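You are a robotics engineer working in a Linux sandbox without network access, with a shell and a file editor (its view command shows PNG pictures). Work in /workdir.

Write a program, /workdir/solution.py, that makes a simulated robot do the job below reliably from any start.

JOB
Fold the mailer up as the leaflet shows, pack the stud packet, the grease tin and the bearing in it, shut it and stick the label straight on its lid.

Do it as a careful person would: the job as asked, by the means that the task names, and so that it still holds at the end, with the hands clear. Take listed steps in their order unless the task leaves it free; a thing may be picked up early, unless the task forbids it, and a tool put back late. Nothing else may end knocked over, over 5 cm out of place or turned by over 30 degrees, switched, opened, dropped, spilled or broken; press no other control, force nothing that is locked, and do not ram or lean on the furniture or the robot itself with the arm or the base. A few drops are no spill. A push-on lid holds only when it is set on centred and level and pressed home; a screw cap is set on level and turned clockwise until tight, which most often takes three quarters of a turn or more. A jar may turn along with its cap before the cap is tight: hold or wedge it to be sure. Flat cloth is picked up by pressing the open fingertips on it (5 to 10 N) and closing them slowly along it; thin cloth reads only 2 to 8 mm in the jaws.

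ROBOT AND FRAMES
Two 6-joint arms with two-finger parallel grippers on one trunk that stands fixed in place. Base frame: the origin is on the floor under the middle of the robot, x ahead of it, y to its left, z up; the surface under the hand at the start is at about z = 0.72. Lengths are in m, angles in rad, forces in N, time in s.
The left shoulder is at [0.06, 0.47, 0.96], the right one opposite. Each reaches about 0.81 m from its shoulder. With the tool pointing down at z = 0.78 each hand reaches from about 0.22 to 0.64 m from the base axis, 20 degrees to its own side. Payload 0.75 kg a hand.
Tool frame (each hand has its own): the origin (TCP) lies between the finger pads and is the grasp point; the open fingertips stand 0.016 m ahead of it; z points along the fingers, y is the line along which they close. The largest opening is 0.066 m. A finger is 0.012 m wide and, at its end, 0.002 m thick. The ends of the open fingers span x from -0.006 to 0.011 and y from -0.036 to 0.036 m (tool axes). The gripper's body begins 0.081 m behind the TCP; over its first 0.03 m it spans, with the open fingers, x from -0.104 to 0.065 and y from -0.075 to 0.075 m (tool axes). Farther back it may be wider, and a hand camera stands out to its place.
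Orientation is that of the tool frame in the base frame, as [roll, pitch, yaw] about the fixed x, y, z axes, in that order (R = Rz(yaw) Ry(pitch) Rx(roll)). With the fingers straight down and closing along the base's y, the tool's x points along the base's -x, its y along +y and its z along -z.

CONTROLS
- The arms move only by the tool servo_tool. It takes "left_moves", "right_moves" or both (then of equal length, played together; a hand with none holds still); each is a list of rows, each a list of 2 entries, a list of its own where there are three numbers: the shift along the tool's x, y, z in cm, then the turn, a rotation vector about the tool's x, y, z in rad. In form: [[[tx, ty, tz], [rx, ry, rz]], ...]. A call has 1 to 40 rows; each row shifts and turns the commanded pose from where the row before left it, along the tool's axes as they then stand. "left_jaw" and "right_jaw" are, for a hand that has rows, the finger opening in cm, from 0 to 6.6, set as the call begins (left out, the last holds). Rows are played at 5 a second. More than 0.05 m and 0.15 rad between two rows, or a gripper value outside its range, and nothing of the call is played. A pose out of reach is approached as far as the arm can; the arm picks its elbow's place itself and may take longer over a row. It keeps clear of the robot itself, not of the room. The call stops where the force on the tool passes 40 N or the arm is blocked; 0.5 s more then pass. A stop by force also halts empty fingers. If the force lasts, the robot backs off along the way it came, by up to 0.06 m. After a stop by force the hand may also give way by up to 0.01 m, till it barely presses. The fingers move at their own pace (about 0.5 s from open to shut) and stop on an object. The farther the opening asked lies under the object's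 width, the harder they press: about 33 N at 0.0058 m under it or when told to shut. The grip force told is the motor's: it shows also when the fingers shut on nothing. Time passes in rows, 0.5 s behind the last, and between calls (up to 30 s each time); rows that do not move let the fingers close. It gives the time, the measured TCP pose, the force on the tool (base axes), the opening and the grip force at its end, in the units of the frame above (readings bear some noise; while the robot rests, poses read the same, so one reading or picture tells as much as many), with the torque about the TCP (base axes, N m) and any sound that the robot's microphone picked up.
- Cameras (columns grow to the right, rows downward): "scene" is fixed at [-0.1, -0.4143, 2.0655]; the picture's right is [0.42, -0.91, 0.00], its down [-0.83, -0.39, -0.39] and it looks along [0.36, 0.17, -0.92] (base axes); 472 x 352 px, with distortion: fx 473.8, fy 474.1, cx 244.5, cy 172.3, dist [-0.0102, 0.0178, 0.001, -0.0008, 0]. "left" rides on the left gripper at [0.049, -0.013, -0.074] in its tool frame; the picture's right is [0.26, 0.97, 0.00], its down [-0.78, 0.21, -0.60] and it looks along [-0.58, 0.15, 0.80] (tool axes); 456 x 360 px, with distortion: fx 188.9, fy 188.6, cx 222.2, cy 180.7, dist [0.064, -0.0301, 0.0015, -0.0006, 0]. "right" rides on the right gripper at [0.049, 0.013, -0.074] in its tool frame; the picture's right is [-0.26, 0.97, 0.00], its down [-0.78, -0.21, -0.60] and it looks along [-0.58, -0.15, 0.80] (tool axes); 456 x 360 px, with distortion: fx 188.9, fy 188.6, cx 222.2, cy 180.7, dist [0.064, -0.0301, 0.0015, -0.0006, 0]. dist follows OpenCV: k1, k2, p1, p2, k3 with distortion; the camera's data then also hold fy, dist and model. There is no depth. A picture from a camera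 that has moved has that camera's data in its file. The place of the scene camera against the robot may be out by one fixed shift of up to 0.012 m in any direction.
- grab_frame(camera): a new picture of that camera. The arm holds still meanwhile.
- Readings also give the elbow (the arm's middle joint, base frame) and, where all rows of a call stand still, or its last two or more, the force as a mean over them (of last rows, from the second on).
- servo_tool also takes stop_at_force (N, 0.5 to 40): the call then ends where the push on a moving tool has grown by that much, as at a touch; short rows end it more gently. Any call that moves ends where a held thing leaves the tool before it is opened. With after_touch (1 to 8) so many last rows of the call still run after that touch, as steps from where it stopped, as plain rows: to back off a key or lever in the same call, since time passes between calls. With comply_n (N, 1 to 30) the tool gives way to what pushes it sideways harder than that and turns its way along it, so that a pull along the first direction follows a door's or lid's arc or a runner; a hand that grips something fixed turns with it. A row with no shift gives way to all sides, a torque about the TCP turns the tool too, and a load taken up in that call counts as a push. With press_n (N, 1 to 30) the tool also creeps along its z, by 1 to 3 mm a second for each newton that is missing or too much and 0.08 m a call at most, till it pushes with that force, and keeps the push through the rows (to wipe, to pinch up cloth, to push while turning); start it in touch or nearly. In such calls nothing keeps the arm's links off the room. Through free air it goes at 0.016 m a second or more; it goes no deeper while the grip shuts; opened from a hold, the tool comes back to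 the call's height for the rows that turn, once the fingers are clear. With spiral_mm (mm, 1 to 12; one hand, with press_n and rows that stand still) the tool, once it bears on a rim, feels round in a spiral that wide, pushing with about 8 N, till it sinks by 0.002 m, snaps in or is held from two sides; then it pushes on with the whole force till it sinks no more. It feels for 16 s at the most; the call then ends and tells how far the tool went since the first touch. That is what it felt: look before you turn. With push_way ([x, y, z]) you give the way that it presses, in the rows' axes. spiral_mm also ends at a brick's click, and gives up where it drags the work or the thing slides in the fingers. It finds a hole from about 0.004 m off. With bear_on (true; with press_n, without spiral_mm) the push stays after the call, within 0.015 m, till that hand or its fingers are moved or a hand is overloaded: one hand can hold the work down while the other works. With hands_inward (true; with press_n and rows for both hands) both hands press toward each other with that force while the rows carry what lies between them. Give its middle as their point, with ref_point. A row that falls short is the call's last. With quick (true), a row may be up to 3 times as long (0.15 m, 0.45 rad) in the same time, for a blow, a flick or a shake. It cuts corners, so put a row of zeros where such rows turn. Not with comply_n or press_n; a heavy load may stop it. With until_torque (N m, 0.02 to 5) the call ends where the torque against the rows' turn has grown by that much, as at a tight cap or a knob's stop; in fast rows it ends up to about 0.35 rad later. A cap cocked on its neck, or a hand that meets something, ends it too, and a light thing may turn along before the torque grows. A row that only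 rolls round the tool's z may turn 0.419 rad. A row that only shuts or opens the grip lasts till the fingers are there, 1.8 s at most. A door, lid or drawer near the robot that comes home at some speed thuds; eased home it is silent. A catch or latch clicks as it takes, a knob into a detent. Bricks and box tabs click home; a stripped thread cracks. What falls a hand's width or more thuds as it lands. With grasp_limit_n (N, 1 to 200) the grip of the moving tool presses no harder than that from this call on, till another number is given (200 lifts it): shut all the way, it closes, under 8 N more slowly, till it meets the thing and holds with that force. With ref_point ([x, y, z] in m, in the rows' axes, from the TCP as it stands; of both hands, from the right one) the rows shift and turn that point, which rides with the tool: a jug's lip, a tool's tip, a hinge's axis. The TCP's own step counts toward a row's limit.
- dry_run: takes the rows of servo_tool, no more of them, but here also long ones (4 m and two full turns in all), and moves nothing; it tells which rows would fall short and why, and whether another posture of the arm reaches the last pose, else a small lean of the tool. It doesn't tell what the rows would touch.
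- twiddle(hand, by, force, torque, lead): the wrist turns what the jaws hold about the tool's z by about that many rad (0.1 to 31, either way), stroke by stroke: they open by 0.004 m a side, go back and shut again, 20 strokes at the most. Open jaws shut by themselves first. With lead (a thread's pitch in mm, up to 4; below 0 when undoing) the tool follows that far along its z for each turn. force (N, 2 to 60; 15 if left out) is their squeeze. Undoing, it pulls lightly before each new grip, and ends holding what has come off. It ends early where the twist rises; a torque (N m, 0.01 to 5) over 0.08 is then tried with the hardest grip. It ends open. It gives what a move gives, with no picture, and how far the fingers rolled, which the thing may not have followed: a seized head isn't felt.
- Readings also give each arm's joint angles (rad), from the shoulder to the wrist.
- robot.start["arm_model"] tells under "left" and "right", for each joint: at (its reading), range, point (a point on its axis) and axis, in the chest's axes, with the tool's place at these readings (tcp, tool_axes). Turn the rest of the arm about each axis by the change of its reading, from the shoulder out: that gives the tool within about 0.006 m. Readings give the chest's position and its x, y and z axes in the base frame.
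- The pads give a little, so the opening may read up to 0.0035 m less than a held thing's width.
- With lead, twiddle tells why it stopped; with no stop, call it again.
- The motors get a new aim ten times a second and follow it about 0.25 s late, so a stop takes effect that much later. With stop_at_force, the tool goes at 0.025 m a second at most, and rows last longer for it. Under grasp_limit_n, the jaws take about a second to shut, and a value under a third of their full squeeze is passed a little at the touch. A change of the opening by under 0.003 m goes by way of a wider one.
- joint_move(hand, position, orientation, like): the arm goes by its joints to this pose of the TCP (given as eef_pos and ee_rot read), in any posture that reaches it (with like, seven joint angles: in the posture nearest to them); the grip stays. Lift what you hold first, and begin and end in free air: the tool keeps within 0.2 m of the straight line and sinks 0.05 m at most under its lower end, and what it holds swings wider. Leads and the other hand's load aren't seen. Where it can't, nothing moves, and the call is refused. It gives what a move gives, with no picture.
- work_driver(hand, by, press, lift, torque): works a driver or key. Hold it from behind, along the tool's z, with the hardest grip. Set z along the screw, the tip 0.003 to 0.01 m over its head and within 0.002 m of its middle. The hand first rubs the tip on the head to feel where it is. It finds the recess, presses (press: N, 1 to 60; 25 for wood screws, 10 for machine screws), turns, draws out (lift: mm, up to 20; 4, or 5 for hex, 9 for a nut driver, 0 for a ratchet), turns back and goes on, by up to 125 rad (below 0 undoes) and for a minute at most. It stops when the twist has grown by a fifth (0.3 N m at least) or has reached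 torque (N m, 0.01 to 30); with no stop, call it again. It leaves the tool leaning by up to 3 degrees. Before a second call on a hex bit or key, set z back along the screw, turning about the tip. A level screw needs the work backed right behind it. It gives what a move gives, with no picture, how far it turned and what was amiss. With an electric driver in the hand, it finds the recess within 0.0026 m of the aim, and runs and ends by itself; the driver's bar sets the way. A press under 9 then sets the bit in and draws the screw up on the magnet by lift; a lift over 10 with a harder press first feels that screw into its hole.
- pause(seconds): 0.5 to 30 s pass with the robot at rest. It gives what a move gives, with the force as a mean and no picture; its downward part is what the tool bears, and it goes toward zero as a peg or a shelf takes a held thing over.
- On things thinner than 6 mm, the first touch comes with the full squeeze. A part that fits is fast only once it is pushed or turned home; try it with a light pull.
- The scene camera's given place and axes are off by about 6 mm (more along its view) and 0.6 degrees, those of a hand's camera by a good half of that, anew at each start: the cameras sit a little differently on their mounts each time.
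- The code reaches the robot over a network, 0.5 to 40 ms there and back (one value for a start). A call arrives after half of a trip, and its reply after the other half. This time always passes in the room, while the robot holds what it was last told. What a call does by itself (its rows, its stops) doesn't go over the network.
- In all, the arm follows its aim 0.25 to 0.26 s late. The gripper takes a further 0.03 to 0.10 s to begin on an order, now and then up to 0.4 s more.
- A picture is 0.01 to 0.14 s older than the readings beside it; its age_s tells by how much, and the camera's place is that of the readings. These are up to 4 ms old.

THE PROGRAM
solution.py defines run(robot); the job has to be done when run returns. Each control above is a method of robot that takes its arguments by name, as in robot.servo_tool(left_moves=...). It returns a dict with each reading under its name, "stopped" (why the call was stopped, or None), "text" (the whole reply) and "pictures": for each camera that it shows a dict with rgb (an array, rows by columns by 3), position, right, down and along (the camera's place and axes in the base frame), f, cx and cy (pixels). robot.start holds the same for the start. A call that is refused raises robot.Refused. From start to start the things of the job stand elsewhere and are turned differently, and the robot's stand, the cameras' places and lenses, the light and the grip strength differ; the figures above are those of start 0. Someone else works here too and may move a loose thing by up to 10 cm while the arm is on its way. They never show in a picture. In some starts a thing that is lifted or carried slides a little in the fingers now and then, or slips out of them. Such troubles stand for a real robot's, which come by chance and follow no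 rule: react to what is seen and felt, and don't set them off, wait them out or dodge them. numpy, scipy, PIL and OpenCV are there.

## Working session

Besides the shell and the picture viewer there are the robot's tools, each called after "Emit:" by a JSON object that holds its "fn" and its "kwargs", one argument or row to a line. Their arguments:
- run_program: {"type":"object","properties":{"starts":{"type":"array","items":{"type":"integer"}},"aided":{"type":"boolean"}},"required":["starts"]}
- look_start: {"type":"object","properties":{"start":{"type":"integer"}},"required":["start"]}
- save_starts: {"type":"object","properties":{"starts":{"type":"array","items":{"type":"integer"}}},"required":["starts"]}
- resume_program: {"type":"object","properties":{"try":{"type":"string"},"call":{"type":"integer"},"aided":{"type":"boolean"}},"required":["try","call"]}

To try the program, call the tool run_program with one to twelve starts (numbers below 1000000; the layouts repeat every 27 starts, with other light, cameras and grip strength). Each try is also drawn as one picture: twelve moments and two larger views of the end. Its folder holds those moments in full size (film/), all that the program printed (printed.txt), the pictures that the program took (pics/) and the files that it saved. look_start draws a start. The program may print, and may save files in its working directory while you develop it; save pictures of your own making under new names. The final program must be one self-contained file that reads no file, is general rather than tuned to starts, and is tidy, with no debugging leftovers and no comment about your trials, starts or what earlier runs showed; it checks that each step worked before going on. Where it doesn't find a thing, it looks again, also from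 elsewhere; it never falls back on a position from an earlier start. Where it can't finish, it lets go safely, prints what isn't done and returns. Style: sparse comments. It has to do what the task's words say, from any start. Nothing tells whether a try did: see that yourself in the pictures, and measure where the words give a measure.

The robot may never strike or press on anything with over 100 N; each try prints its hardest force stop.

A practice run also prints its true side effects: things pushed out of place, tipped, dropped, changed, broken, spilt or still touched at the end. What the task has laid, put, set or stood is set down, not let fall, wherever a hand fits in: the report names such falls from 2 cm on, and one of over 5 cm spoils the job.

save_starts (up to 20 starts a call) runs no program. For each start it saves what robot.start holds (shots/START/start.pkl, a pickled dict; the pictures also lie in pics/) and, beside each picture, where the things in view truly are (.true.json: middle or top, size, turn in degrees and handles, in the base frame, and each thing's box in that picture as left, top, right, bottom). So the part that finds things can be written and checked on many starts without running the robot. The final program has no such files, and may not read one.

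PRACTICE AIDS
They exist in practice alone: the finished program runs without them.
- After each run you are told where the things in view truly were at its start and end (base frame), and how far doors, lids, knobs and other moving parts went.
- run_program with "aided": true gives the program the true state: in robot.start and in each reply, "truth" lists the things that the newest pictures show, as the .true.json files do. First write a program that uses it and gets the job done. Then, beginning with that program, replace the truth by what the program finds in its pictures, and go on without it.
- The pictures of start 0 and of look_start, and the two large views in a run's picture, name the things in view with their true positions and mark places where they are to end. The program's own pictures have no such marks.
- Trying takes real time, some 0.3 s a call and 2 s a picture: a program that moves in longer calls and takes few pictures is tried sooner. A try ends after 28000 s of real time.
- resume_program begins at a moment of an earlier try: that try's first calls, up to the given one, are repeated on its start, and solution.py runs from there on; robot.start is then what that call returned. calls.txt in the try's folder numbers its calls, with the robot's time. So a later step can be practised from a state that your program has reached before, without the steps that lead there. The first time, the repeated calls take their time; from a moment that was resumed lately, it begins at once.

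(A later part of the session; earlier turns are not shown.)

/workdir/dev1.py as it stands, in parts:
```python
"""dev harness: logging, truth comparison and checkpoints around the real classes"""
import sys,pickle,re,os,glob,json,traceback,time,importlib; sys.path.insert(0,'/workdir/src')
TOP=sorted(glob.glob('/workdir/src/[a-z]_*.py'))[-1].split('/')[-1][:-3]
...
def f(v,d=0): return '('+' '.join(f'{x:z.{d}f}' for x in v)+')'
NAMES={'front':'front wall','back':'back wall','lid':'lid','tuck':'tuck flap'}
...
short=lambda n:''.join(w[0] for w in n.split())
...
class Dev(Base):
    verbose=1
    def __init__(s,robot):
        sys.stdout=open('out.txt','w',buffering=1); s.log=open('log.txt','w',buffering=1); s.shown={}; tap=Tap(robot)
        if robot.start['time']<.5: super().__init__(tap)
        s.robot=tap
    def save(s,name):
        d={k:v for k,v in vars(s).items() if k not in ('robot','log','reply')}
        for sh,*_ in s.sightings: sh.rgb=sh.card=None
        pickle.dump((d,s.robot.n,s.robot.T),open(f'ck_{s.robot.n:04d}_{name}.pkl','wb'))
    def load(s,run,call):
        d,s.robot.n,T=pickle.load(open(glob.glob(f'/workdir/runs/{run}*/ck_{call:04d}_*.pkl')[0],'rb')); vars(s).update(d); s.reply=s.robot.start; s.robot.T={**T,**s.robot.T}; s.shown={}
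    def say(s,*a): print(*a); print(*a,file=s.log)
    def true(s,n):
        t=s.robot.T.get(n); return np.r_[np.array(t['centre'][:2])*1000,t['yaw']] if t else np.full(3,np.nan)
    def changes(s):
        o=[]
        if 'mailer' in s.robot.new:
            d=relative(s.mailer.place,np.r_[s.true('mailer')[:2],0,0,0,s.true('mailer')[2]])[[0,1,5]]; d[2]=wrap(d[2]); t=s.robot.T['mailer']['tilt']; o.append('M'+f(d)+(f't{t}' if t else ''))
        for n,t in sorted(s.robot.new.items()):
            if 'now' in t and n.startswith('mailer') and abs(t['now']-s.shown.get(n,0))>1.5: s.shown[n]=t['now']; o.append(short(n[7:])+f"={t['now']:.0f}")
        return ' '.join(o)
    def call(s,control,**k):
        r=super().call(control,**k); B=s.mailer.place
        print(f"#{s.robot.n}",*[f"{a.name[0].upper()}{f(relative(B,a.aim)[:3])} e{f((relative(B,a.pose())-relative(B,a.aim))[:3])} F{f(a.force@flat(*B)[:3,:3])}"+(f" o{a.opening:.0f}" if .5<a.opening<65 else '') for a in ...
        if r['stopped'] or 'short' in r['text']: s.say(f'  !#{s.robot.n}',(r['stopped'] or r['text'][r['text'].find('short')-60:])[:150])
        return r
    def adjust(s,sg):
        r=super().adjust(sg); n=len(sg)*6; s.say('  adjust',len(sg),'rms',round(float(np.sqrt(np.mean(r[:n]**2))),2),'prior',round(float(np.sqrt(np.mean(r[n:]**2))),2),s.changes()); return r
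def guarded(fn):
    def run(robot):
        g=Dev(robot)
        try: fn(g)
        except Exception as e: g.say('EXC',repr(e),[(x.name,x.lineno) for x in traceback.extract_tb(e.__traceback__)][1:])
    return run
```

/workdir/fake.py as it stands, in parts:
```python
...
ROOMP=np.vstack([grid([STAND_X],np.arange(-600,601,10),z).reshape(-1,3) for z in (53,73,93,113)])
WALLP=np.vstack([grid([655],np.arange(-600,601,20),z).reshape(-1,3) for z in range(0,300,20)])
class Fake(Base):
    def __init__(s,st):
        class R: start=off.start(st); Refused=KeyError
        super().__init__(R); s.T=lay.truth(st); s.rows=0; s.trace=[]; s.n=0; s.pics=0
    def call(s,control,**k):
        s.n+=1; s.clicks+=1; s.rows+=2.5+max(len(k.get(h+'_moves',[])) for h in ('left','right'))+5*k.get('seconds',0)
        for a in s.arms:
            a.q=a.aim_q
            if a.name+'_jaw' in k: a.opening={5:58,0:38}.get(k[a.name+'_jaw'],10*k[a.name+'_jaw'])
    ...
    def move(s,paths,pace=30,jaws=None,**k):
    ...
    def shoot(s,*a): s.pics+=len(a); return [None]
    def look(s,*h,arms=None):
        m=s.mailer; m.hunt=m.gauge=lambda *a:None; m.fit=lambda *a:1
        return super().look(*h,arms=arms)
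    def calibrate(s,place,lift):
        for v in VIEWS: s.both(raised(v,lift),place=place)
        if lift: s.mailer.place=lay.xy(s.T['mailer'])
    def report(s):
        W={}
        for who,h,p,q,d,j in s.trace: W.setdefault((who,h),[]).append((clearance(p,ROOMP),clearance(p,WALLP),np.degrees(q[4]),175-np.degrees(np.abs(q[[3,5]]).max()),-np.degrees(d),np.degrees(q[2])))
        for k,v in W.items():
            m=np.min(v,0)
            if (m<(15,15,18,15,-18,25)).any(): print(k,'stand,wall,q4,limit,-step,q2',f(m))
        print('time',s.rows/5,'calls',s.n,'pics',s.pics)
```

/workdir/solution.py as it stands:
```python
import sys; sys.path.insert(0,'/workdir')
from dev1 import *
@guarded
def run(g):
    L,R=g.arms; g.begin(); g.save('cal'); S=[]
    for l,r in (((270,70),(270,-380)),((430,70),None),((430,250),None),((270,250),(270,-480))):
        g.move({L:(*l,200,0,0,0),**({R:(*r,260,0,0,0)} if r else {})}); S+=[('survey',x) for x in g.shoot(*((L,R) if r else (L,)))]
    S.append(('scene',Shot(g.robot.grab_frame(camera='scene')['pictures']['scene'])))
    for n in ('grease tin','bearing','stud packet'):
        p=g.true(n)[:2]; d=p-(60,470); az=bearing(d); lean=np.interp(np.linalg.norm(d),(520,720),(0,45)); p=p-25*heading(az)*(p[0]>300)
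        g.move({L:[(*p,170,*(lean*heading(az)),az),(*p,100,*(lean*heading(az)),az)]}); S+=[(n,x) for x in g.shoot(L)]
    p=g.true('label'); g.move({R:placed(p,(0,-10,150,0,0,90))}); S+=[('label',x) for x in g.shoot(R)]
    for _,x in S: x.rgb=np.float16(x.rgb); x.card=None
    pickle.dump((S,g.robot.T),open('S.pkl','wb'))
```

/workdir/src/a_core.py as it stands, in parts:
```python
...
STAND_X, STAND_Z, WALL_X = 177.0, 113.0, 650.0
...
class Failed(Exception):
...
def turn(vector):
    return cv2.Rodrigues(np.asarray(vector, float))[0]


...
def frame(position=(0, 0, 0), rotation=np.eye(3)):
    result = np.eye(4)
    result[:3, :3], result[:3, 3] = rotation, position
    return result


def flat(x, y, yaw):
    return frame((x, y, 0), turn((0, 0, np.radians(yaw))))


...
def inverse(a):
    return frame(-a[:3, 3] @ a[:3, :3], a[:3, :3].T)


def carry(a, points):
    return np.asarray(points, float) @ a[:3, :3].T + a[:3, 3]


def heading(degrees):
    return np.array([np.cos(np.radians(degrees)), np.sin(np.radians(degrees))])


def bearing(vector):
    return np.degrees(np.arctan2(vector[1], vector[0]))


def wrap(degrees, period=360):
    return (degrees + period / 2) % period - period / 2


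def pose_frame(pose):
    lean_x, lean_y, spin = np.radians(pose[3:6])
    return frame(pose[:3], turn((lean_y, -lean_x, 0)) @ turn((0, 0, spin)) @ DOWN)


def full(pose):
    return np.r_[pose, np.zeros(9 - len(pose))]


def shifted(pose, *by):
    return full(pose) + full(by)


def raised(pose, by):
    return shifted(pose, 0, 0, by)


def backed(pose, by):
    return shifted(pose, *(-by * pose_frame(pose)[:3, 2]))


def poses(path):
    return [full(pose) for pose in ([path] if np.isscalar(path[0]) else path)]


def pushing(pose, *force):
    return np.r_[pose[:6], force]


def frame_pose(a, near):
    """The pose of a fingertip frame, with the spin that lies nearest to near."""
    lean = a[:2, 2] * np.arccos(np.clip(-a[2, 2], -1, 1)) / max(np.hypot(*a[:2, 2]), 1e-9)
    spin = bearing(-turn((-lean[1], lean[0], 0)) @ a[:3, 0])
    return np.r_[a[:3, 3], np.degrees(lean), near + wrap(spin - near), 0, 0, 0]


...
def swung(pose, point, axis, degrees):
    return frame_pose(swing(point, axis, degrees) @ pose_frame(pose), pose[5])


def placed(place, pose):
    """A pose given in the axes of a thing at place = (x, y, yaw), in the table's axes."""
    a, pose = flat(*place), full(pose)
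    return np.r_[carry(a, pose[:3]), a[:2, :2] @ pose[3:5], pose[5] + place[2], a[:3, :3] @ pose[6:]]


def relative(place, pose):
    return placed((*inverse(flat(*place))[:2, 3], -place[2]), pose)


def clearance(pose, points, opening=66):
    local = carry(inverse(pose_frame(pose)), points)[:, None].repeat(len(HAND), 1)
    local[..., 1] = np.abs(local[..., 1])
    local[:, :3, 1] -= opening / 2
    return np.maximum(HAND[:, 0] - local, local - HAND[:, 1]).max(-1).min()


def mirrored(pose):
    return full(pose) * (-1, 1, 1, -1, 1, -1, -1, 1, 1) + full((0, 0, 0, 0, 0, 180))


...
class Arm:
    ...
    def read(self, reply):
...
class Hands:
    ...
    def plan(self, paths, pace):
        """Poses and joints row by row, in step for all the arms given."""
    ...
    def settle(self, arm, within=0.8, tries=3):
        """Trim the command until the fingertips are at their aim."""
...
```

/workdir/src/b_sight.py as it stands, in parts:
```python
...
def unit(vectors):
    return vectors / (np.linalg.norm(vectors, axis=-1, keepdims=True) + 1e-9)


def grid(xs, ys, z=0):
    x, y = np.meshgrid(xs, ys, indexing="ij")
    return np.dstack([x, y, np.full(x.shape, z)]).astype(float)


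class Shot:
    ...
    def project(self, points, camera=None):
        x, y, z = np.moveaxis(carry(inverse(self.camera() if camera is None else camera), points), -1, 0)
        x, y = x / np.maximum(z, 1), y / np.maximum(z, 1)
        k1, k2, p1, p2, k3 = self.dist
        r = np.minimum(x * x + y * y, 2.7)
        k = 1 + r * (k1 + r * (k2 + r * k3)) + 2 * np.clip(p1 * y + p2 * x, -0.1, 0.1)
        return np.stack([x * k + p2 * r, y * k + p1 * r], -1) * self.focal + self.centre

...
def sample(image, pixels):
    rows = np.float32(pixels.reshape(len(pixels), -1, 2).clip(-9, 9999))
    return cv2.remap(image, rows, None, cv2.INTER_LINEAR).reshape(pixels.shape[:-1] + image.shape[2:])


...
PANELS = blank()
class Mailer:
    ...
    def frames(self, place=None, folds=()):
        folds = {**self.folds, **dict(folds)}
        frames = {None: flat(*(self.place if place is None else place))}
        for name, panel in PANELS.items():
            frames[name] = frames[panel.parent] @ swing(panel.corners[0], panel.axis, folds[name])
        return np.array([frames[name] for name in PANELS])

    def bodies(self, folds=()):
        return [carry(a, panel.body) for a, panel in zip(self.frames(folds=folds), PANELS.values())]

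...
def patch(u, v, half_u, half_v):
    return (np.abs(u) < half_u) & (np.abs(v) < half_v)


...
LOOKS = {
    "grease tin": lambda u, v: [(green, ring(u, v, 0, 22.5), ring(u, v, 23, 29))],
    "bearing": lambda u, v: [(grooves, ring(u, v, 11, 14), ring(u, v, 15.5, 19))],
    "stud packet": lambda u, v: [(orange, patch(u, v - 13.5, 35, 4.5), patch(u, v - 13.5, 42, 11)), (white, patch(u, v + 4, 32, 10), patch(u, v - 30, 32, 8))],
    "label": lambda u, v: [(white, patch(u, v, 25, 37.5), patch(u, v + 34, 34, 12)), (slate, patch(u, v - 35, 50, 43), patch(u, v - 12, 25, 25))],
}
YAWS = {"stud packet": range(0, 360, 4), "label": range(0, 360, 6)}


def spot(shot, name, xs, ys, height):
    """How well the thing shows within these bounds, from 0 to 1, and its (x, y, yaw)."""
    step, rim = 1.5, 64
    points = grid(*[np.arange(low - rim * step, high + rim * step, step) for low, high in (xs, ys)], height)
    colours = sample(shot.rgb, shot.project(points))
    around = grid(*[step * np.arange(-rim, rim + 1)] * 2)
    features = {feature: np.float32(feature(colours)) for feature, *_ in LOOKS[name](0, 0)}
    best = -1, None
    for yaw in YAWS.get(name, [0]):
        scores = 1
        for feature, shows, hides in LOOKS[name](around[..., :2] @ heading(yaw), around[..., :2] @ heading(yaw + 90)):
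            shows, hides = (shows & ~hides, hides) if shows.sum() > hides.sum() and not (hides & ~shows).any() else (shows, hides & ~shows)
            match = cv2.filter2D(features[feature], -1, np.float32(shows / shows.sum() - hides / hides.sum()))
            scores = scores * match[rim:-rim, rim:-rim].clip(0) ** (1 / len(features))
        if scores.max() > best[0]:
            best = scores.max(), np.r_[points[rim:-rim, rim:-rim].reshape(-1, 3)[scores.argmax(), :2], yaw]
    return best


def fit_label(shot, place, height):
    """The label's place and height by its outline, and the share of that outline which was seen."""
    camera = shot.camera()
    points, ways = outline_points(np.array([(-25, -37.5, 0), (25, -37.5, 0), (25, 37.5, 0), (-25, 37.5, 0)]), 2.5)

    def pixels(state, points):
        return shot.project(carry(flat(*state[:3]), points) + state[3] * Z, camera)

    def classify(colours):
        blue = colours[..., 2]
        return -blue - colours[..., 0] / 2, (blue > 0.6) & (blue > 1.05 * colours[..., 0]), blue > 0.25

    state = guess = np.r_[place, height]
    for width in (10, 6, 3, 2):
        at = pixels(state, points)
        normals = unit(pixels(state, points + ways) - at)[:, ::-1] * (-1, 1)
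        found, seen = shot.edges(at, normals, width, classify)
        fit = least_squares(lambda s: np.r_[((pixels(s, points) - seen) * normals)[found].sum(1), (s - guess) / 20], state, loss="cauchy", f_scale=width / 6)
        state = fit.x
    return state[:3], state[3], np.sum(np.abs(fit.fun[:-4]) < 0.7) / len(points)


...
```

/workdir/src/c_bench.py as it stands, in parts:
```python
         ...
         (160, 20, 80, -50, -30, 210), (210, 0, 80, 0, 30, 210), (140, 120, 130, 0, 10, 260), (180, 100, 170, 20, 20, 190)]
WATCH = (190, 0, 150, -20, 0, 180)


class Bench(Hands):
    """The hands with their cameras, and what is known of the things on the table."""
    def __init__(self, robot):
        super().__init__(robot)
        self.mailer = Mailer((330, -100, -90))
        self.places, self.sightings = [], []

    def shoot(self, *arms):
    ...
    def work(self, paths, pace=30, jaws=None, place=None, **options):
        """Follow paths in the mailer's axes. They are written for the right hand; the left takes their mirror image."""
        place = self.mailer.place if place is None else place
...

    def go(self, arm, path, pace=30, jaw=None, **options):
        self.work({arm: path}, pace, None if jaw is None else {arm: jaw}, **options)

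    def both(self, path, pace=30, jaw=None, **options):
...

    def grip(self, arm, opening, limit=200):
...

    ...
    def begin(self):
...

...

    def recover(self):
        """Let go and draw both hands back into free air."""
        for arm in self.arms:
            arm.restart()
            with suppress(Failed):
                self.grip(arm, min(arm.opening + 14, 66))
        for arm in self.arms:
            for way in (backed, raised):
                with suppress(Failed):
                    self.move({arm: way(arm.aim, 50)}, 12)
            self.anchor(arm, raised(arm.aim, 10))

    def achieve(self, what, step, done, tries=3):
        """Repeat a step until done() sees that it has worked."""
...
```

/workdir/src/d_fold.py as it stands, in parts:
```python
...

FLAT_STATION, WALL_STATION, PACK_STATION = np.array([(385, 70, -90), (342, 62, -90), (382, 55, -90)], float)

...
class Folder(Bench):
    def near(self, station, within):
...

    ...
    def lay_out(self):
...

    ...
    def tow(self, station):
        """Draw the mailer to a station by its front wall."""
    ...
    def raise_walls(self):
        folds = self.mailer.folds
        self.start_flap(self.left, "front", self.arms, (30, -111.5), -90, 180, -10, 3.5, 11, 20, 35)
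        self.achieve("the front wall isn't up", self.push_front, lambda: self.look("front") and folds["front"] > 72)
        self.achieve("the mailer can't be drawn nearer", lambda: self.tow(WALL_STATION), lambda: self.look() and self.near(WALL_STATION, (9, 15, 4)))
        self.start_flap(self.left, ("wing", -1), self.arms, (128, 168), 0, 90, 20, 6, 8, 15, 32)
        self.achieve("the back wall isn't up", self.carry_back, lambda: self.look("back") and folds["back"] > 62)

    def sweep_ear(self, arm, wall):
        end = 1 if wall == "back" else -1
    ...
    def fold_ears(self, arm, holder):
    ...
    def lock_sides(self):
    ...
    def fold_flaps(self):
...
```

```bash
cd /workdir && python3 - <<'E'
p='src/b_sight.py'; s=open(p).read()
s=s.replace('''patch(u, v - 12, 25, 25))],
}
YAWS = {"stud packet": range(0, 360, 4), "label": range(0, 360, 6)}''','''patch(u, v - 12, 25, 25))],
    "peeled label": lambda u, v: [(white, patch(u, v, 25, 37.5), patch(u, v, 36, 52))],
}
YAWS = {"stud packet": range(0, 360, 4), "label": range(-270, 90, 6), "peeled label": range(-30, 31, 3)}''')
s=s.replace("def spot(shot, name, xs, ys, height):","def spot(shot, name, xs, ys, plane):")
s=s.replace("for low, high in (xs, ys)], height)\n    colours = sample(shot.rgb, shot.project(points))","for low, high in (xs, ys)])\n    colours = sample(shot.rgb, shot.project(carry(plane, points)))")
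s=s.replace("shows within these bounds, from","shows within these bounds on a plane, from")
s=s.replace('''def fit_label(shot, place, height):
    """The label's place and height by its outline, and the share of that outline which was seen."""
    camera = shot.camera()''','''def fit_label(shot, place, plane):
    """The label's place and height over a plane by its outline, and the share of that outline which was seen."""
    camera = inverse(plane) @ shot.camera()''').replace("state = guess = np.r_[place, height]","state = guess = np.r_[place, 0]")
open(p,'w').write(s)

p='src/d_fold.py'; s=open(p).read()
s=s.replace('FLAT_STATION, WALL_STATION, PACK_STATION = np.array([(385, 70, -90), (342, 62, -90), (382, 55, -90)], float)','NEAR_STATION = np.array([338.0, 62, -90])')
s=s.replace("FLAT_STATION","self.station").replace("WALL_STATION","NEAR_STATION")
s=s.replace('''folds["back"] > 62)
''','''folds["back"] > 62)
        self.achieve("the mailer can't be put back", lambda: self.tow(self.station), lambda: self.look() and self.near(self.station, (9, 12, 4)))
''')
s=s.replace("PACK_STATION","self.station")
open(p,'w').write(s)
p='src/c_bench.py'; s=open(p).read()
s=s.replace('''        self.places, self.sightings = [], []
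''','''        self.station = np.array([384.0, 50, -90])
        self.places, self.sightings, self.things = [], [], {}
''')
s=s.replace('''    def recover(self):''','''    def notice(self, shot, name, xs, ys):
        score, place = spot(shot, name, xs, ys, frame(HEIGHTS.get(name, 17) * Z))
        if score > 0.7:
            self.things[name] = place
        return score > 0.7

    def notice_again(self, shot, name):
        return self.notice(shot, name, *(self.things[name][:2, None] + (-120, 120)))

    def survey(self, names, views, ys):
        """Look down from one place after another until all these things have been seen."""
        for x, y, z in views:
            arm = self.left if y > 0 else self.right
            self.travel(arm, (x, y, z, 0, 0, 0))
            shot, = self.shoot(arm)
            names = [name for name in names if not self.notice(shot, name, (STAND_X, WALL_X), np.clip((y - 250, y + 250), *ys))]
            if not names:
                return
        raise Failed(f"the {names[0]} wasn't found")

    def route(self, arm, pose):
        """A path to the pose that passes over all that stands on the table."""
        top = max(np.vstack(self.mailer.bodies())[:, 2].max() + 20, 110)
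        return [backed(p, max(top - p[2], 0) / max(-pose_frame(p)[2, 2], 0.8)) for p in (arm.aim, pose)] + [full(pose)]

    def travel(self, arm, pose, jaw=66):
        other, = set(self.arms) - {arm}
        if other.side * other.aim[1] > -180 and arm.side * (pose[1] - other.aim[1]) > -300:
            self.move({other: self.route(other, (330, -300 * other.side, 200, 0, 0, 0))})
        self.move({arm: self.route(arm, pose)}, jaws={arm: jaw})

    def recover(self):''')
s=s.replace("WATCH = (190, 0, 150, -20, 0, 180)\n",'''WATCH = (190, 0, 150, -20, 0, 180)
HEIGHTS = {"label": 75}
STAND = np.vstack([grid([x], np.arange(-700, 701, 10), z)[0] for x, z in [(STAND_X - 15 * k, STAND_Z) for k in range(6)] + [(STAND_X, z) for z in (53, 73, 93)]])
''')
open(p,'w').write(s)
E
cat > src/e_pack.py <<'E'
from d_fold import *

WIDTHS = {"grease tin": 45, "bearing": 42, "stud packet": 36}
THING_VIEWS = [(270, 70, 205), (430, 70, 205), (430, 250, 205), (270, 250, 205), (480, 380, 190), (350, 160, 190), (250, 350, 190),
               (430, -100, 205), (270, -100, 205)]
PARKING = [(582, 250), (582, 315), (582, 380)]
RELAYS = [(x, y) for x in (330, 400) for y in (10, 80)]
# The wall, and the line to the left beyond which the table is someone else's.
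BOUNDS = np.vstack([grid(xs, ys, z).reshape(-1, 3) for xs, ys, top in (
    ([WALL_X], range(-300, 481, 15), 200), (range(500, 650, 15), [480], 260), (range(200, 490, 12), range(350, 440, 12), 60)) for z in range(15, top, 20)])


def footprint(name):
    if name == "stud packet":
        return grid(np.linspace(-35, 35, 11), np.linspace(-18, 18, 6), 14).reshape(-1, 3)
    return np.array([(*(radius * heading(angle)), 14) for radius in (8, 15, 22) for angle in range(0, 360, 15)])


class Packer(Bench):
    def obstacles(self, name):
        card = np.vstack([carry(a, panel.points) for a, panel in zip(self.mailer.frames(), PANELS.values())])
        others = [carry(flat(*self.things[other]), footprint(other)) for other in WIDTHS if other != name]
        return np.vstack([STAND, BOUNDS, card[card[:, 2] > 10], *others])

    def stances(self, arm, point, leans, obstacles):
        """Poses of the open hand round a point on the table, each with the cost of its being cramped."""
        away = bearing(point - arm.points[1, :2])
        for spin in away + np.arange(-140, 141, 10):
            for lean in leans:
                pose = full((*point, 5, *(lean * heading(spin)), spin))
                if np.linalg.norm(backed(pose, 216)[:3] - arm.points[1]) < 592:
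                    room = min(clearance(pose, obstacles), clearance(backed(pose, 40), obstacles))
                    if room > -3:
                        yield 4 * max(12 - room, 0), lean, pose

    def feasible(self, arm, path):
        try:
            return min(q[4] for _, q in self.plan({arm: poses(path)}, 40)[arm]) > 0.22
        except Failed:
            return False

    def choose_grasp(self, name, leans):
        x, y, yaw = self.things[name]
        obstacles, options = self.obstacles(name), []
        for arm in self.arms:
            for cost, lean, pose in self.stances(arm, (x, y), leans, obstacles):
                askew = abs(wrap(pose[5] - yaw, 180)) * (name == "stud packet")
                if askew < 28:
                    options.append((cost + askew + abs(lean - leans[0]) + abs(pose[5] - arm.aim[5]) / 15 + 80 * (arm is self.right), arm, lean, pose))
        for _, arm, lean, pose in sorted(options, key=lambda option: option[0]):
            if self.feasible(arm, self.route(arm, backed(pose, 90)) + [pose]):
                return arm, lean, pose
        raise Failed(f"the {name} can't be reached")

    def holding(self, arm, name):
        return -8 < arm.opening - WIDTHS[name] < 4

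    def pick(self, name, leans):
        """Grasp a thing where it is seen from close above. Tells the hand and its lean."""
        for _ in range(5):
            arm, lean, grasp = self.choose_grasp(name, leans)
            before = self.things[name]
            self.travel(arm, backed(grasp, 90))
            if name not in self.glance(arm):
                self.survey([name], THING_VIEWS, (-300, 450))
            elif np.abs(wrap(self.things[name] - before)).max() < 9:
                grasp[:2] = self.things[name][:2]
                self.move({arm: [backed(grasp, 40), grasp]}, 15)
                self.grip(arm, 0)
                if not self.holding(arm, name):
                    raise Failed(f"the {name} isn't in the fingers")
                return arm, lean
        raise Failed(f"the {name} isn't where it was seen")

    def glance(self, arm):
        shot, = self.shoot(arm)
        return [name for name in WIDTHS if self.notice_again(shot, name)]

    def free_spots(self, name, spots):
        return [spot for spot in spots if all(np.linalg.norm(self.things[other][:2] - spot) > 58 for other in WIDTHS if other != name)]

    def strays(self):
        """The things that lie in the way, those nearest to the parking spots first."""
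        names = [name for name in WIDTHS if self.things[name][0] < 570 or self.things[name][1] < 235]
        return sorted(names, key=lambda name: np.linalg.norm(PARKING - self.things[name][:2], axis=1).min())

    def park(self, name):
        arm, lean = self.pick(name, (0, -15, -30, 12, 22, 30, 38, 45))
        obstacles, start, options = self.obstacles(name), raised(arm.aim, 25), []
        for spot in self.free_spots(name, PARKING if arm is self.left else RELAYS):
            for cost, _, pose in self.stances(arm, spot, [lean], obstacles):
                askew = abs(wrap(pose[5] - 30, 180)) / 3 * (name == "stud packet")
                options.append((cost + askew + abs(pose[5] - start[5]) / 15 - pose[1] / 10 * (name == "stud packet"), pose))
        for _, pose in sorted(options, key=lambda option: option[0]):
            gate = np.r_[max(start[0], 545), np.clip(start[1], 250, 290), raised(pose, 25)[2:]]
            path = [start] + [gate] * bool(pose[1] > 290) + [raised(pose, 25), raised(pose, 1)]
            if self.feasible(arm, path + [backed(pose, 110), (*pose[:2], 130, 0, 0, pose[5])]):
                self.move({arm: path}, 18)
                self.grip(arm, 66)
                self.things[name] = pose[[0, 1, 5]]
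                self.move({arm: backed(pose, 110)})
                if name not in self.glance(arm):
                    raise Failed(f"the {name} isn't where it was put")
                return
        raise Failed(f"there is no room to put the {name} aside")

    def clear_table(self):
        self.survey(WIDTHS, THING_VIEWS, (-300, 450))
        for _ in range(12):
            if not self.strays():
                return
            try:
                self.park(self.strays()[0])
            except Failed:
                self.recover()
                self.survey(WIDTHS, THING_VIEWS, (-300, 450))
        raise Failed("there is no room to fold the mailer")

    def put_in(self, name):
        """Set a thing down in the mailer, clear of where the wings and the tuck will come down."""
        arm, _ = self.pick(name, (-8, 0, -15, 8))
        upright = (0, 8, 270)
        u, v, entry = {"grease tin": (-22, -2, -20), "bearing": (-10, -23, -20), "stud packet": (29, -2, -11)}[name]
        way = [(170, -42, 90, 0, 28, 270), (u, -42, 90, 0, 28, 270), (u, entry - 3, 88, 0, 30, 270), (u, entry, 52, 0, 28, 270),
               (u, min(v, entry + 4), 32, 0, 18, 270)]
        x, y = arm.aim[:2]
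        low = [raised(arm.aim, 25), (max(x - 30, 340), min(y, self.mailer.place[1] + 230), *raised(arm.aim, 25)[2:])]
        self.move({arm: low}, 18)
        self.go(arm, [(225, 60, 30, 0, 0, 250), (190, -30, 30, *upright)] + way + [(u, v, 10, *upright)], 16)
        if name == "bearing":
            u, v = -22, -19
            self.go(arm, (u, v, 10, *upright))
        self.grip(arm, WIDTHS[name] + 6)
        if name == "grease tin":
            self.go(arm, [(u, v, 28, *upright), (u, -34, 28, *upright)], 10)
            self.go(arm, [(u, -34, 10, *upright), (u, 7, 10, 0, 14, 270), (u, -10, 12, *upright)], 8, 24)
        self.go(arm, [(u, min(v, -5), 24, *upright)] + way[:0:-1], 15)

    def packed(self, name):
        self.travel(self.left, placed(self.mailer.place, mirrored((0, -50, 110, 0, 25, 270))))
        shot, = self.shoot(self.left)
        self.go(self.left, (170, -50, 140, 0, 20, 270))
        score, place = spot(shot, name, (-66, 66), (-36, 36), flat(*self.mailer.place) @ frame(19 * Z))
        if score > 0.65:
            self.things[name] = placed(self.mailer.place, (*place[:2], 0, 0, 0, place[2]))[[0, 1, 5]]
        self.look()
        return score > 0.65

    def pack(self):
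        for name in WIDTHS:
            self.achieve(f"the {name} isn't packed", lambda: self.put_in(name), lambda: self.packed(name), 5)
E
cat >> src/d_fold.py <<'E'

    def lower_lid(self):
        """Bring the lid down with one finger while the other steers the tuck in behind the front wall."""
        left = self.left

        def spanning(back, front, lean, force):
            across = unit(back - front)
            up = np.cross(U, across)
            cos, sin = heading(lean)
            along = -(cos * up + sin * U)
            return pushing(frame_pose(frame((back + front) / 2 + 5 * sin * up, np.c_[np.cross(-across, along), -across, along]), 180), *force)

        def contacts(angle, tuck, reach=45.5, hinge_v=53):
            lid = frame((8, hinge_v, 62.4), turn(U * np.radians(angle)))
            cos, sin = heading(tuck)
            return *carry(lid, [(0, 1.5, reach), (0, 1.5 * cos - 33 * sin, 100.3 + 33 * cos + 1.5 * sin)]), lid[:3, :3]

        def roof(angle, tuck, down=0, forward=0, *where):
            back, front, axes = contacts(angle, tuck, *where)
            return spanning(back, front, np.interp(angle, (0, 40), (62, 50)), axes @ (0, -forward, -down))

        def palm(angle, force):
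            back = contacts(angle, 0)[0]
            return spanning(back, back - 66 * np.r_[0, heading(-10)], 50, (0, 0, -force))

        over = shifted(roof(-5, 62, 0, 0, 59), 0, 19.5, 16.4)
        self.go(left, [shifted(over, 150), over], jaw=66)
        self.go(left, [roof(-4, 62, 0, 0, 59, 56), roof(-2, 75, 5, 0, 52), roof(0, 90, 7)], 4)
        self.go(left, roof(5, 115, 9, 1.5), 4, 53)
        for angles in ((15, 25), (35, 45), (55,), (62,), (68,)):
            self.go(left, [roof(a, 115, np.interp(a, (10, 60), (10, 3)), np.interp(a, (10, 60), (2, 5))) for a in angles], 6)
        self.go(left, palm(70, 10), 3, 66)
        for angle, force in ((80, 12), (90, 15), (90, 25)):
            self.go(left, palm(angle, force), 3)
        self.go(left, [palm(90, 0), raised(palm(90, 0), 20)], 3)
        self.go(left, shifted(palm(90, 0), 130, 0, 80))
        self.mailer.folds.update({"lid": 91, "tuck": 88, ("wing", -1): 90, ("wing", 1): 90})

    def shut(self):
        self.achieve("the lid doesn't stay shut", self.lower_lid, lambda: self.look("lid") and self.mailer.folds["lid"] > 85)
E
cat > src/f_label.py <<'E'
from e_pack import *

LABEL_VIEWS = [(270, -400, 260), (270, -500, 260), (350, -330, 230), (350, -560, 230), (230, -450, 220)]
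LABEL_U, LABEL_V, LID_Z = 20, -1, 62
PINCH = np.array([16, -29, 1.0])


class Labeller(Bench):
    def find_label(self):
        self.survey(["label"], LABEL_VIEWS, (-680, -200))

    def measure_label(self):
        """The height of the label on the feeder, with its place seen from close above."""
        for _ in range(4):
            before = self.things["label"]
            self.travel(self.right, placed(before, (0, -10, 150, 0, 0, 90)))
            shot, = self.shoot(self.right)
            if not self.notice_again(shot, "label"):
                self.find_label()
                continue
            self.things["label"], height, share = fit_label(shot, self.things["label"], frame(HEIGHTS["label"] * Z))
            if share > 0.6 and np.abs(self.things["label"] - before).max() < 20:
                return HEIGHTS["label"] + height
        raise Failed("the label wasn't seen clearly")

    def label_grasp(self, height):
        """A pinch on the label's free corner, from the side, swung over the feeder as far as the robot's stand demands."""
        square = full((*PINCH, -50, 0, 90))
        for angle in range(0, 46, 5):
            grasp = swung(square, PINCH, pose_frame(square)[:3, 1], angle)
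            if min(clearance(placed(self.things["label"], shifted(grasp, u, 0, height)), STAND, 16) for u in (0, 22)) > 6:
                break
        return grasp

    def peel(self):
        right, height = self.right, self.measure_label()
        grasp, place = self.label_grasp(height), self.things["label"]
        pinch = raised(grasp, height)
        self.go(right, [shifted(pinch, 25, 0, 70), shifted(pinch, 22)], 12, 16, place=place)
        self.settle(right, 1)
        self.go(right, pinch, 4, place=place)
        self.grip(right, 0)
        self.go(right, raised(pinch, 15), 2, place=place)
        self.go(right, [shifted(pinch, 0, 8, 40), shifted(pinch, 0, 10, 80)], 3.5, place=place)
        return grasp

    def label_on(self, plane):
        """The place of the peeled label on a plane in the mailer's axes, by the left camera."""
        shot, = self.shoot(self.left)
        plane = flat(*self.mailer.place) @ plane
        score, place = spot(shot, "peeled label", (-30, 30), (-30, 30), plane)
        return fit_label(shot, place, plane)[0] if score > 0.5 else None

    def lay_label(self):
        left, right = self.arms
        laying = shifted(swung(self.peel(), PINCH, V, 20), LABEL_U - 1, LABEL_V, LID_Z - 1)
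        self.go(right, shifted(laying, 170, 0, 110), 15)
        self.work({right: [raised(laying, 60), raised(laying, 24)], left: (60, 0, 130, 0, 0, 180)}, 12)
        self.settle(right, 1)
        if self.label_on(frame((LABEL_U, LABEL_V, LID_Z + 15), turn(-V * np.radians(24)))) is None:
            raise Failed("the label isn't in the fingers")
        pin = full((18 - LABEL_U, LABEL_V, LID_Z, -25, 0, 180))
        self.go(right, raised(laying, 8), 2)
        self.go(left, raised(pin, 30), jaw=0)
        self.go(left, [pin, pushing(pin, 0, 0, -5)], 4)
        self.go(right, raised(laying, 11), jaw=8)
        self.go(right, shifted(laying, 25, 0, 11), 2)
        self.go(right, [shifted(laying, 50, 0, 40), shifted(laying, 150, 0, 90)])
        self.go(left, raised(pin, 15), 5)

    def press_label(self):
        for u in (-17, 0, 17):
            dab = full((-LABEL_U - u, LABEL_V, LID_Z, 0, 0, 180))
            for opening in (0, 32, 62):
                self.go(self.left, raised(dab, 14), jaw=opening)
                self.go(self.left, [dab] + [pushing(dab, 0, 0, -8)] * 5 + [dab, raised(dab, 14)], 5)

    def label_error(self):
        self.travel(self.left, placed(self.mailer.place, mirrored((-10, 0, 140, 0, 0, 180))))
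        return self.label_on(frame((LABEL_U, LABEL_V, LID_Z)))

    def label(self):
        self.achieve("the label isn't on the lid", self.lay_label, lambda: self.label_error() is not None)
        self.press_label()
        error = self.label_error()
        if error is None or np.any(np.abs(error) > (10, 10, 5)):
            raise Failed("the label isn't straight on the lid")
E
cat > src/g_job.py <<'E'
from f_label import *


class Job(Folder, Packer, Labeller):
    def prepare(self):
        self.begin()
        self.find_label()
        feeder = carry(flat(*self.things["label"]), (0, 45, 0))
        self.station[1] = np.clip(feeder[1] + 420, 25, 80)
        self.clear_table()
        self.lay_out()

    def fold(self):
        self.raise_walls()
        self.fold_ears(self.right, self.left)
        self.fold_ears(self.left, self.right)
        self.lock_sides()
        self.fold_flaps()


def run(robot):
    job = Job(robot)
    steps = {"making room": job.prepare, "folding": job.fold, "packing": job.pack, "shutting": job.shut, "labelling": job.label}
    try:
        for name in list(steps):
            steps[name]()
            del steps[name]
    except Failed as reason:
        print(f"Not done: {', '.join(steps)} ({reason}).")
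        job.recover()
    with suppress(Failed):
        job.both(raised(WATCH, 50), jaw=66, place=job.station)
E
python3 - <<'E'
p='fake.py'; s=open(p).read()
s=s.replace("    def report(s):",'''    def notice(s,shot,name,xs,ys):
        if name not in s.things: s.things[name]=lay.xy(s.T[name])
        return True
    def measure_label(s): s.travel(s.right, placed(s.things['label'], (0, -10, 150, 0, 0, 90))); return 75
    def label_on(s,p): return np.zeros(3)
    def recover(s): traceback.print_exc(limit=0); raise SystemExit
    def pick(s,n,l): r=super().pick(n,l); s.notes.append(n[:2]+r[0].name[0]+f((r[1],r[0].aim[5]))); return r
    def park(s,n): super().park(n); s.notes.append('>'+f(s.things[n][1:]))
    def report(s):''').replace("s.pics=0","s.pics=0; s.notes=[]").replace("class Fake","import e_pack; e_pack.spot=lambda *a:(1,np.zeros(3))\nclass Fake").replace("clearance(p,ROOMP),clearance(p,WALLP)","clearance(p,STAND,j),clearance(p,WALLP,j)").replace("(15,15,18,15,-18,25)","(6,8,13,12,-30,20)")
open(p,'w').write(s)
E
cat > dry.py <<'E'
from fake import *
for st in map(int,sys.argv[2:]) if sys.argv[2:] else range(27):
    g=Fake(st); t=time.time()
    try:
        g.prepare()
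        if sys.argv[1]=='all': g.fold()
        else: g.mailer.folds.update(back=87,front=87,tuck=64)
        g.pack(); g.shut(); g.label(); g.both(raised(WATCH, 50))
    except (SystemExit,Failed) as e: print('EXC',e)
    print(st,*g.notes,round(time.time()-t)); g.report()
E
python3 dry.py all 2; python3 dry.py no 0 1 5 8 20
```

```text
2 grl(0 3) >(380 -140) bel(0 -143) >(315 -137) stl(0 48) >(250 -153) grl(-8 -140) bel(-8 -127) stl(-8 -153) 10
('prepare/clear_table/park/park', 'left') stand,wall,q4,limit,-step,q2 (7 7 23 45 -8 50)
('fold/raise_walls/push_front', 'left') stand,wall,q4,limit,-step,q2 (5 193 22 104 -9 98)
time 713.7 calls 297 pics 51
0 grl(38 -20) >(250 -3) bel(0 1) >(380 -140) stl(0 -118) >(315 -137) grl(-15 -123) bel(-15 -120) stl(-8 -147) 6
time 326.7 calls 133 pics 26
1 grl(0 -35) >(380 -140) bel(12 -72) >(315 -57) stl(0 28) >(250 -153) grl(-8 -140) bel(-8 -127) stl(-8 -153) 7
('prepare/clear_table/park/park', 'left') stand,wall,q4,limit,-step,q2 (64 7 45 45 -8 37)
('label/lay_label/peel', 'right') stand,wall,q4,limit,-step,q2 (1 189 55 122 -13 137)
time 368.4 calls 148 pics 32
5 grl(0 -5) >(380 -140) bel(0 -135) >(315 -137) stl(45 -22) >(250 37) grl(-8 -140) bel(-8 -127) stl(-8 -143) 6
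time 328.5 calls 133 pics 26
8 grl(0 0) >(380 -140) stl(-15 -168) >(250 -153) bel(22 -161) >(315 -57) grl(-8 -140) bel(-8 -127) stl(-8 -153) 6
time 325.9 calls 133 pics 26
20 stl(0 -36) >(380 -140) bel(0 -144) >(250 -153) grl(30 -154) >(315 -57) grl(-15 -127) bel(-8 -153) stl(-15 -140) 6
('prepare/clear_table/park/park/pick/pick/travel', 'left') stand,wall,q4,limit,-step,q2 (39 7 52 43 -8 50)
('prepare/clear_table/park/park', 'left') stand,wall,q4,limit,-step,q2 (23 7 27 39 -7 50)
time 326.3 calls 133 pics 26
```

```bash
cd /workdir && python3 - <<'E'
p='dev1.py'; s=open(p).read()
s=s.replace("return np.r_[np.array(t['centre'][:2])*1000,t['yaw']] if t else","return np.r_[np.array(t['centre'][:2])*1000+s.G,t['yaw']] if t else").replace("    verbose=1\n","    G=np.zeros(2); cheat=False\n")
s=s.replace("def guarded(fn):",'''    def calibrate(s,*a):
        super().calibrate(*a); s.G=np.nan_to_num(s.G+(s.mailer.place-s.true('mailer'))[:2]); s.say('cal',f(s.mailer.place,1),'gauge',f(s.G,1))
    def shoot(s,*a):
        r=super().shoot(*a); s.last=r; return r
    def dump(s,kind,*extra):
        S=[copy.copy(x) for x in s.last]
        for x in S: x.given=x.camera(); x.arm=None; x.rgb=np.float16(x.rgb); x.card=np.int8(x.card)
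        pickle.dump((S,s.robot.T,set(s.robot.new),s.G,*extra),open(f'{kind}_{s.robot.n:04d}.pkl','wb'))
    def look(s,*h,**k):
        before=copy.deepcopy(s.mailer); m=s.mailer; SH.clear(); t0=time.process_time()
        try: r=super().look(*h,**k)
        except Failed:
            if not s.cheat: raise
            r=s.last
        finally:
            s.dump('look',before,h); T={n:s.robot.T.get('mailer '+w,{}).get('now',np.nan) for n,w in NAMES.items()}; old=getattr(s,'told',dict.fromkeys(T,0)); s.told={n:m.folds[n] if np.isnan(T[n]) else T[n] for n in T}
            s.say(f'look#{s.robot.n} t{s.reply["time"]:.0f}',f(SH,2),f(m.place),'e'+f(wrap(m.place-s.true('mailer'))),*[f'{short(NAMES[n])} {s.told[n]:.0f}'+(f'/{m.folds[n]:.0f}' if abs(T[n]-m.folds[n])>3 else '') for n in T if n in h or abs(T[n]-m.folds[n])>7 or abs(s.told[n]-old[n])>4],f'cpu{time.process_time()-t0:.0f}')
        if s.cheat:
            m.folds.update({n:a for n,a in T.items() if abs(a-m.folds[n])>4})
            if np.abs(wrap(m.place-s.true('mailer'))).max()>3: m.place=s.true('mailer')
        s.save('look'); return r
    def notice(s,shot,name,*a):
        r=super().notice(shot,name,*a)
        if r:
            e=wrap(s.things[name]-s.true(name))[:3 if name in YAWS else 2]; print('notice',name,f(s.things[name]),f(e),file=s.log)
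            if np.abs(e).max()>7: s.say('  notice',name,f(s.things[name]),'e',f(e))
        return r
    def rel(s,n):
        t=s.robot.T.get(n)
        return n[:2]+f(relative(s.true('mailer'),np.r_[s.true(n)[:2],t['centre'][2]*1000-720,0,0,t['yaw']])[[0,1,2,5]])+(f"t{t['tilt']}" if t['tilt'] else '') if t else ''
    def packed(s,n):
        r=super().packed(n); s.say('  packed',n,r,*[s.rel(k) for k in WIDTHS]); return r
    def label_on(s,p):
        r=super().label_on(p); s.dump('label',p,s.mailer); s.say(f'label#{s.robot.n}',r,s.rel('label'),s.robot.T.get('label',{}).get('foot_top_z','')); return r
    def park(s,n):
        super().park(n); s.say(f'  parked#{s.robot.n}',n,f(s.things[n])); s.save('park')
    def recover(s):
        e=sys.exc_info()[1]; s.say(f'RECOVER#{s.robot.n}',repr(e)[:150],[x.name+':'+str(x.lineno) for x in traceback.extract_tb(e.__traceback__) if x.name not in ('go','work','move','achieve','<lambda>')] if e else ''); super().recover()
SH=[]
def _spy(cls,name,fn):
    old=getattr(cls,name)
    def new(*a,**k): r=old(*a,**k); fn(r); return r
    setattr(cls,name,new)
_spy(Mailer,'fit',SH.append)
def guarded(fn):''').replace("importlib;","importlib,copy;").replace("('robot','log','reply')","('robot','log','reply','last')")
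s=s.replace("n=len(sg)*6; s.say('  adjust',","n=len(sg)*6; print('  adjust',").replace("2),s.changes()); return r","2),s.changes(),file=s.log); return r")
s=s.replace("        for sh,*_ in s.sightings: sh.rgb=sh.card=None\n","        for sh,*_ in s.sightings: sh.rgb=sh.card=None\n        print('ck',s.robot.n,name,file=s.log)\n")
open(p,'w').write(s)
E
cat > mk.sh <<'E'
#!/bin/bash
printf "import sys; sys.path.insert(0,'/workdir')\nfrom dev1 import *\n@guarded\ndef run(g):\n    $1\n" > /workdir/solution.py
E
cat > outs.sh <<'E'
#!/bin/bash
# outs.sh [starts...]: out.txt of the newest run
n=${R:-$(ls /workdir/runs | tail -1 | cut -d_ -f1)}
for d in $([ -z "$1" ] && ls -dv /workdir/runs/${n}_* || for s in "$@"; do echo /workdir/runs/${n}_start$s; done); do echo "== $(basename $d)"; grep -E "${G:-.}" $d/out.txt | tail -${N:-99} | cut -c1-${W:-200}; done
E
chmod +x mk.sh outs.sh; ./mk.sh "g.cheat=True; g.prepare(); g.fold(); g.pack(); g.shut(); g.label(); g.look()"
```

```text
(no output)
```

Emit:
{"fn": "run_program", "kwargs": {
  "starts": [0,5],
  "aided": true
}}

```text
start 0: the program ran to its end; ended at 184 s after 129 calls; force stops 0; side effects: none; picture: runs/061_start0/film.png
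truly, at the start (base frame, m): mailer middle [0.301, -0.114, 0.721], turned -81.0 degrees; stud packet middle [0.33, 0.173, 0.728], turned -118.0 degrees; mailer inside top [0.305, -0.114, 0.723], turned -81.0 degrees; grease tin middle [0.597, 0.024, 0.728], turned -102.0 degrees; bearing middle [0.418, 0.061, 0.728], turned 3.0 degrees; label middle [0.34, -0.428, 0.795], turned -114.0 degrees; mailer left inner wall middle [0.27, 0.069, 0.721], turned to -0.0 degrees (shut 90.0, open 0.0); mailer left wall top middle [0.276, 0.036, 0.721], turned to -0.0 degrees (shut 90.0, open 0.0); mailer right inner wall middle [0.332, -0.298, 0.721], turned to -0.0 degrees (shut 90.0, open 0.0); mailer left outer wall middle [0.281, 0.003, 0.721], turned to -0.0 degrees (shut 90.0, open 0.0); label feeder middle [0.381, -0.447, 0.757], turned -114.0 degrees; mailer right wall top middle [0.326, -0.265, 0.721], turned to -0.0 degrees (shut 90.0, open 0.0); mailer right outer wall middle [0.321, -0.232, 0.721], turned to -0.0 degrees (shut 90.0, open 0.0); mailer left back ear middle [0.363, 0.005, 0.721], turned to 0.0 degrees (shut 90.0, open 0.0); mailer right back ear middle [0.398, -0.207, 0.721], turned to 0.0 degrees (shut 90.0, open 0.0); mailer left front ear middle [0.204, -0.022, 0.721], turned to -0.0 degrees (shut 90.0, open 0.0)
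truly, at the end (base frame, m): mailer middle [0.301, -0.114, 0.721], turned -81.0 degrees; stud packet middle [0.581, 0.319, 0.728], turned -137.0 degrees; mailer inside top [0.305, -0.114, 0.723], turned -81.0 degrees; grease tin middle [0.656, -0.009, 0.728], turned -97.0 degrees; bearing middle [0.584, 0.387, 0.728], turned -137.0 degrees; label middle [0.34, -0.428, 0.795], turned -114.0 degrees; staking punch middle [0.443, 0.436, 0.757], turned -90.0 degrees; staking punch middle [0.443, 0.482, 0.757], turned -90.0 degrees; staking punch middle [0.443, 0.528, 0.757], turned -90.0 degrees; spacer bush middle [0.358, 0.5, 0.731], turned -90.0 degrees; mailer left lid wing middle [0.445, 0.01, 0.721], turned to 0.0 degrees (shut 90.0, open 0.0); mailer left inner wall middle [0.27, 0.069, 0.721], turned to -0.0 degrees (shut 90.0, open 0.0); mailer left back ear middle [0.363, 0.005, 0.721], turned to 0.0 degrees (shut 90.0, open 0.0); mailer left wall top middle [0.276, 0.036, 0.721], turned to -0.0 degrees (shut 90.0, open 0.0); staking punch middle [0.443, 0.574, 0.757], turned -90.0 degrees; mailer left outer wall middle [0.281, 0.003, 0.721], turned to -0.0 degrees (shut 90.0, open 0.0)
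truly, parts that move: mailer left inner wall turns from 90 (shut) to 0 (open) degrees: -0 at the start, -0 to -0 on the way, -0 at the end; mailer left wall top turns from 90 (shut) to 0 (open) degrees: -0 at the start, -0 to -0 on the way, -0 at the end; mailer right inner wall turns from 90 (shut) to 0 (open) degrees: -0 at the start, -0 to -0 on the way, -0 at the end; mailer left outer wall turns from 90 (shut) to 0 (open) degrees: -0 at the start, -0 to -0 on the way, -0 at the end; mailer right wall top turns from 90 (shut) to 0 (open) degrees: -0 at the start, -0 to -0 on the way, -0 at the end; mailer right outer wall turns from 90 (shut) to 0 (open) degrees: -0 at the start, -0 to -0 on the way, -0 at the end; mailer left back ear turns from 90 (shut) to 0 (open) degrees: 0 at the start, 0 to 0 on the way, 0 at the end; mailer right back ear turns from 90 (shut) to 0 (open) degrees: 0 at the start, 0 to 0 on the way, 0 at the end

start 5: the program ran to its end; ended at 906 s after 468 calls; force stops 0; side effects: none; picture: runs/061_start5/film.png
truly, at the start (base frame, m): mailer middle [0.392, -0.089, 0.721], turned -123.0 degrees; stud packet middle [0.583, -0.002, 0.728], turned 4.0 degrees; mailer inside top [0.395, -0.092, 0.723], turned -123.0 degrees; grease tin middle [0.401, 0.13, 0.728], turned -134.0 degrees; bearing middle [0.351, 0.267, 0.728], turned -124.0 degrees; label middle [0.344, -0.453, 0.795], turned -81.0 degrees; mailer right lid wing middle [0.476, -0.261, 0.721], turned to 0.0 degrees (shut 90.0, open 0.0); mailer right back ear middle [0.402, -0.223, 0.721], turned to 0.0 degrees (shut 90.0, open 0.0); mailer left front ear middle [0.382, 0.045, 0.721], turned to -0.0 degrees (shut 90.0, open 0.0); label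 feeder middle [0.389, -0.447, 0.757], turned -81.0 degrees; mailer right wall top middle [0.31, -0.218, 0.721], turned to -0.0 degrees (shut 90.0, open 0.0); mailer right outer wall middle [0.328, -0.19, 0.721], turned to -0.0 degrees (shut 90.0, open 0.0); mailer right inner wall middle [0.292, -0.246, 0.721], turned to -0.0 degrees (shut 90.0, open 0.0); mailer lid middle [0.529, -0.177, 0.721], turned to -0.0 degrees (shut 90.0, open 0.0); mailer back wall middle [0.461, -0.134, 0.721], turned to -0.0 degrees (shut 90.0, open 0.0); mailer front wall middle [0.323, -0.045, 0.721], turned to 0.0 degrees (shut 90.0, open 0.0)
truly, at the end (base frame, m): label middle [0.389, -0.012, 0.782], turned -90.0 degrees; mailer lid middle [0.39, 0.007, 0.78], turned to 91.5 degrees (shut 90.0, open 0.0); mailer right wall top middle [0.39, -0.078, 0.783], turned to 87.9 degrees (shut 90.0, open 0.0); mailer right inner wall middle [0.39, -0.075, 0.753], turned to 91.4 degrees (shut 90.0, open 0.0); mailer tuck flap middle [0.341, 0.007, 0.751], turned to 88.0 degrees (shut 90.0, open 0.0); mailer front wall middle [0.335, 0.007, 0.752], turned to 85.2 degrees (shut 90.0, open 0.0); mailer back wall middle [0.44, 0.007, 0.752], turned to 91.2 degrees (shut 90.0, open 0.0); mailer right outer wall middle [0.39, -0.082, 0.752], turned to 89.5 degrees (shut 90.0, open 0.0); mailer right front ear middle [0.359, -0.078, 0.752], turned to 89.4 degrees (shut 90.0, open 0.0); mailer left wall top middle [0.389, 0.092, 0.783], turned to 78.7 degrees (shut 90.0, open 0.0); mailer left inner wall middle [0.389, 0.088, 0.754], turned to 100.5 degrees (shut 90.0, open 0.0); mailer left outer wall middle [0.389, 0.095, 0.752], turned to 89.6 degrees (shut 90.0, open 0.0); mailer left front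 ear middle [0.358, 0.092, 0.752], turned to 89.5 degrees (shut 90.0, open 0.0); label feeder middle [0.389, -0.446, 0.757], turned -82.0 degrees; leaflet middle [0.576, -0.519, 0.863], turned -86.0 degrees
truly, parts that move: mailer right lid wing turns from 90 (shut) to 0 (open) degrees: 0 at the start, -14.9 to 172 on the way, 101.5 at the end; mailer right back ear turns from 90 (shut) to 0 (open) degrees: 0 at the start, -4.2 to 155.3 on the way, 89.5 at the end; mailer left front ear turns from 90 (shut) to 0 (open) degrees: -0 at the start, -10.9 to 166.3 on the way, 89.5 at the end; mailer right wall top turns from 90 (shut) to 0 (open) degrees: -0 at the start, -0.6 to 98.4 on the way, 87.9 at the end; mailer right outer wall turns from 90 (shut) to 0 (open) degrees: -0 at the start, -3.4 to 90.4 on the way, 89.5 at the end; mailer right inner wall turns from 90 (shut) to 0 (open) degrees: -0 at the start, -0 to 107.7 on the way, 91.4 at the end; mailer lid turns from 90 (shut) to 0 (open) degrees: -0 at the start, -2.1 to 91.5 on the way, 91.5 at the end; mailer back wall turns from 90 (shut) to 0 (open) degrees: -0 at the start, -0.1 to 91.3 on the way, 91.2 at the end
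```

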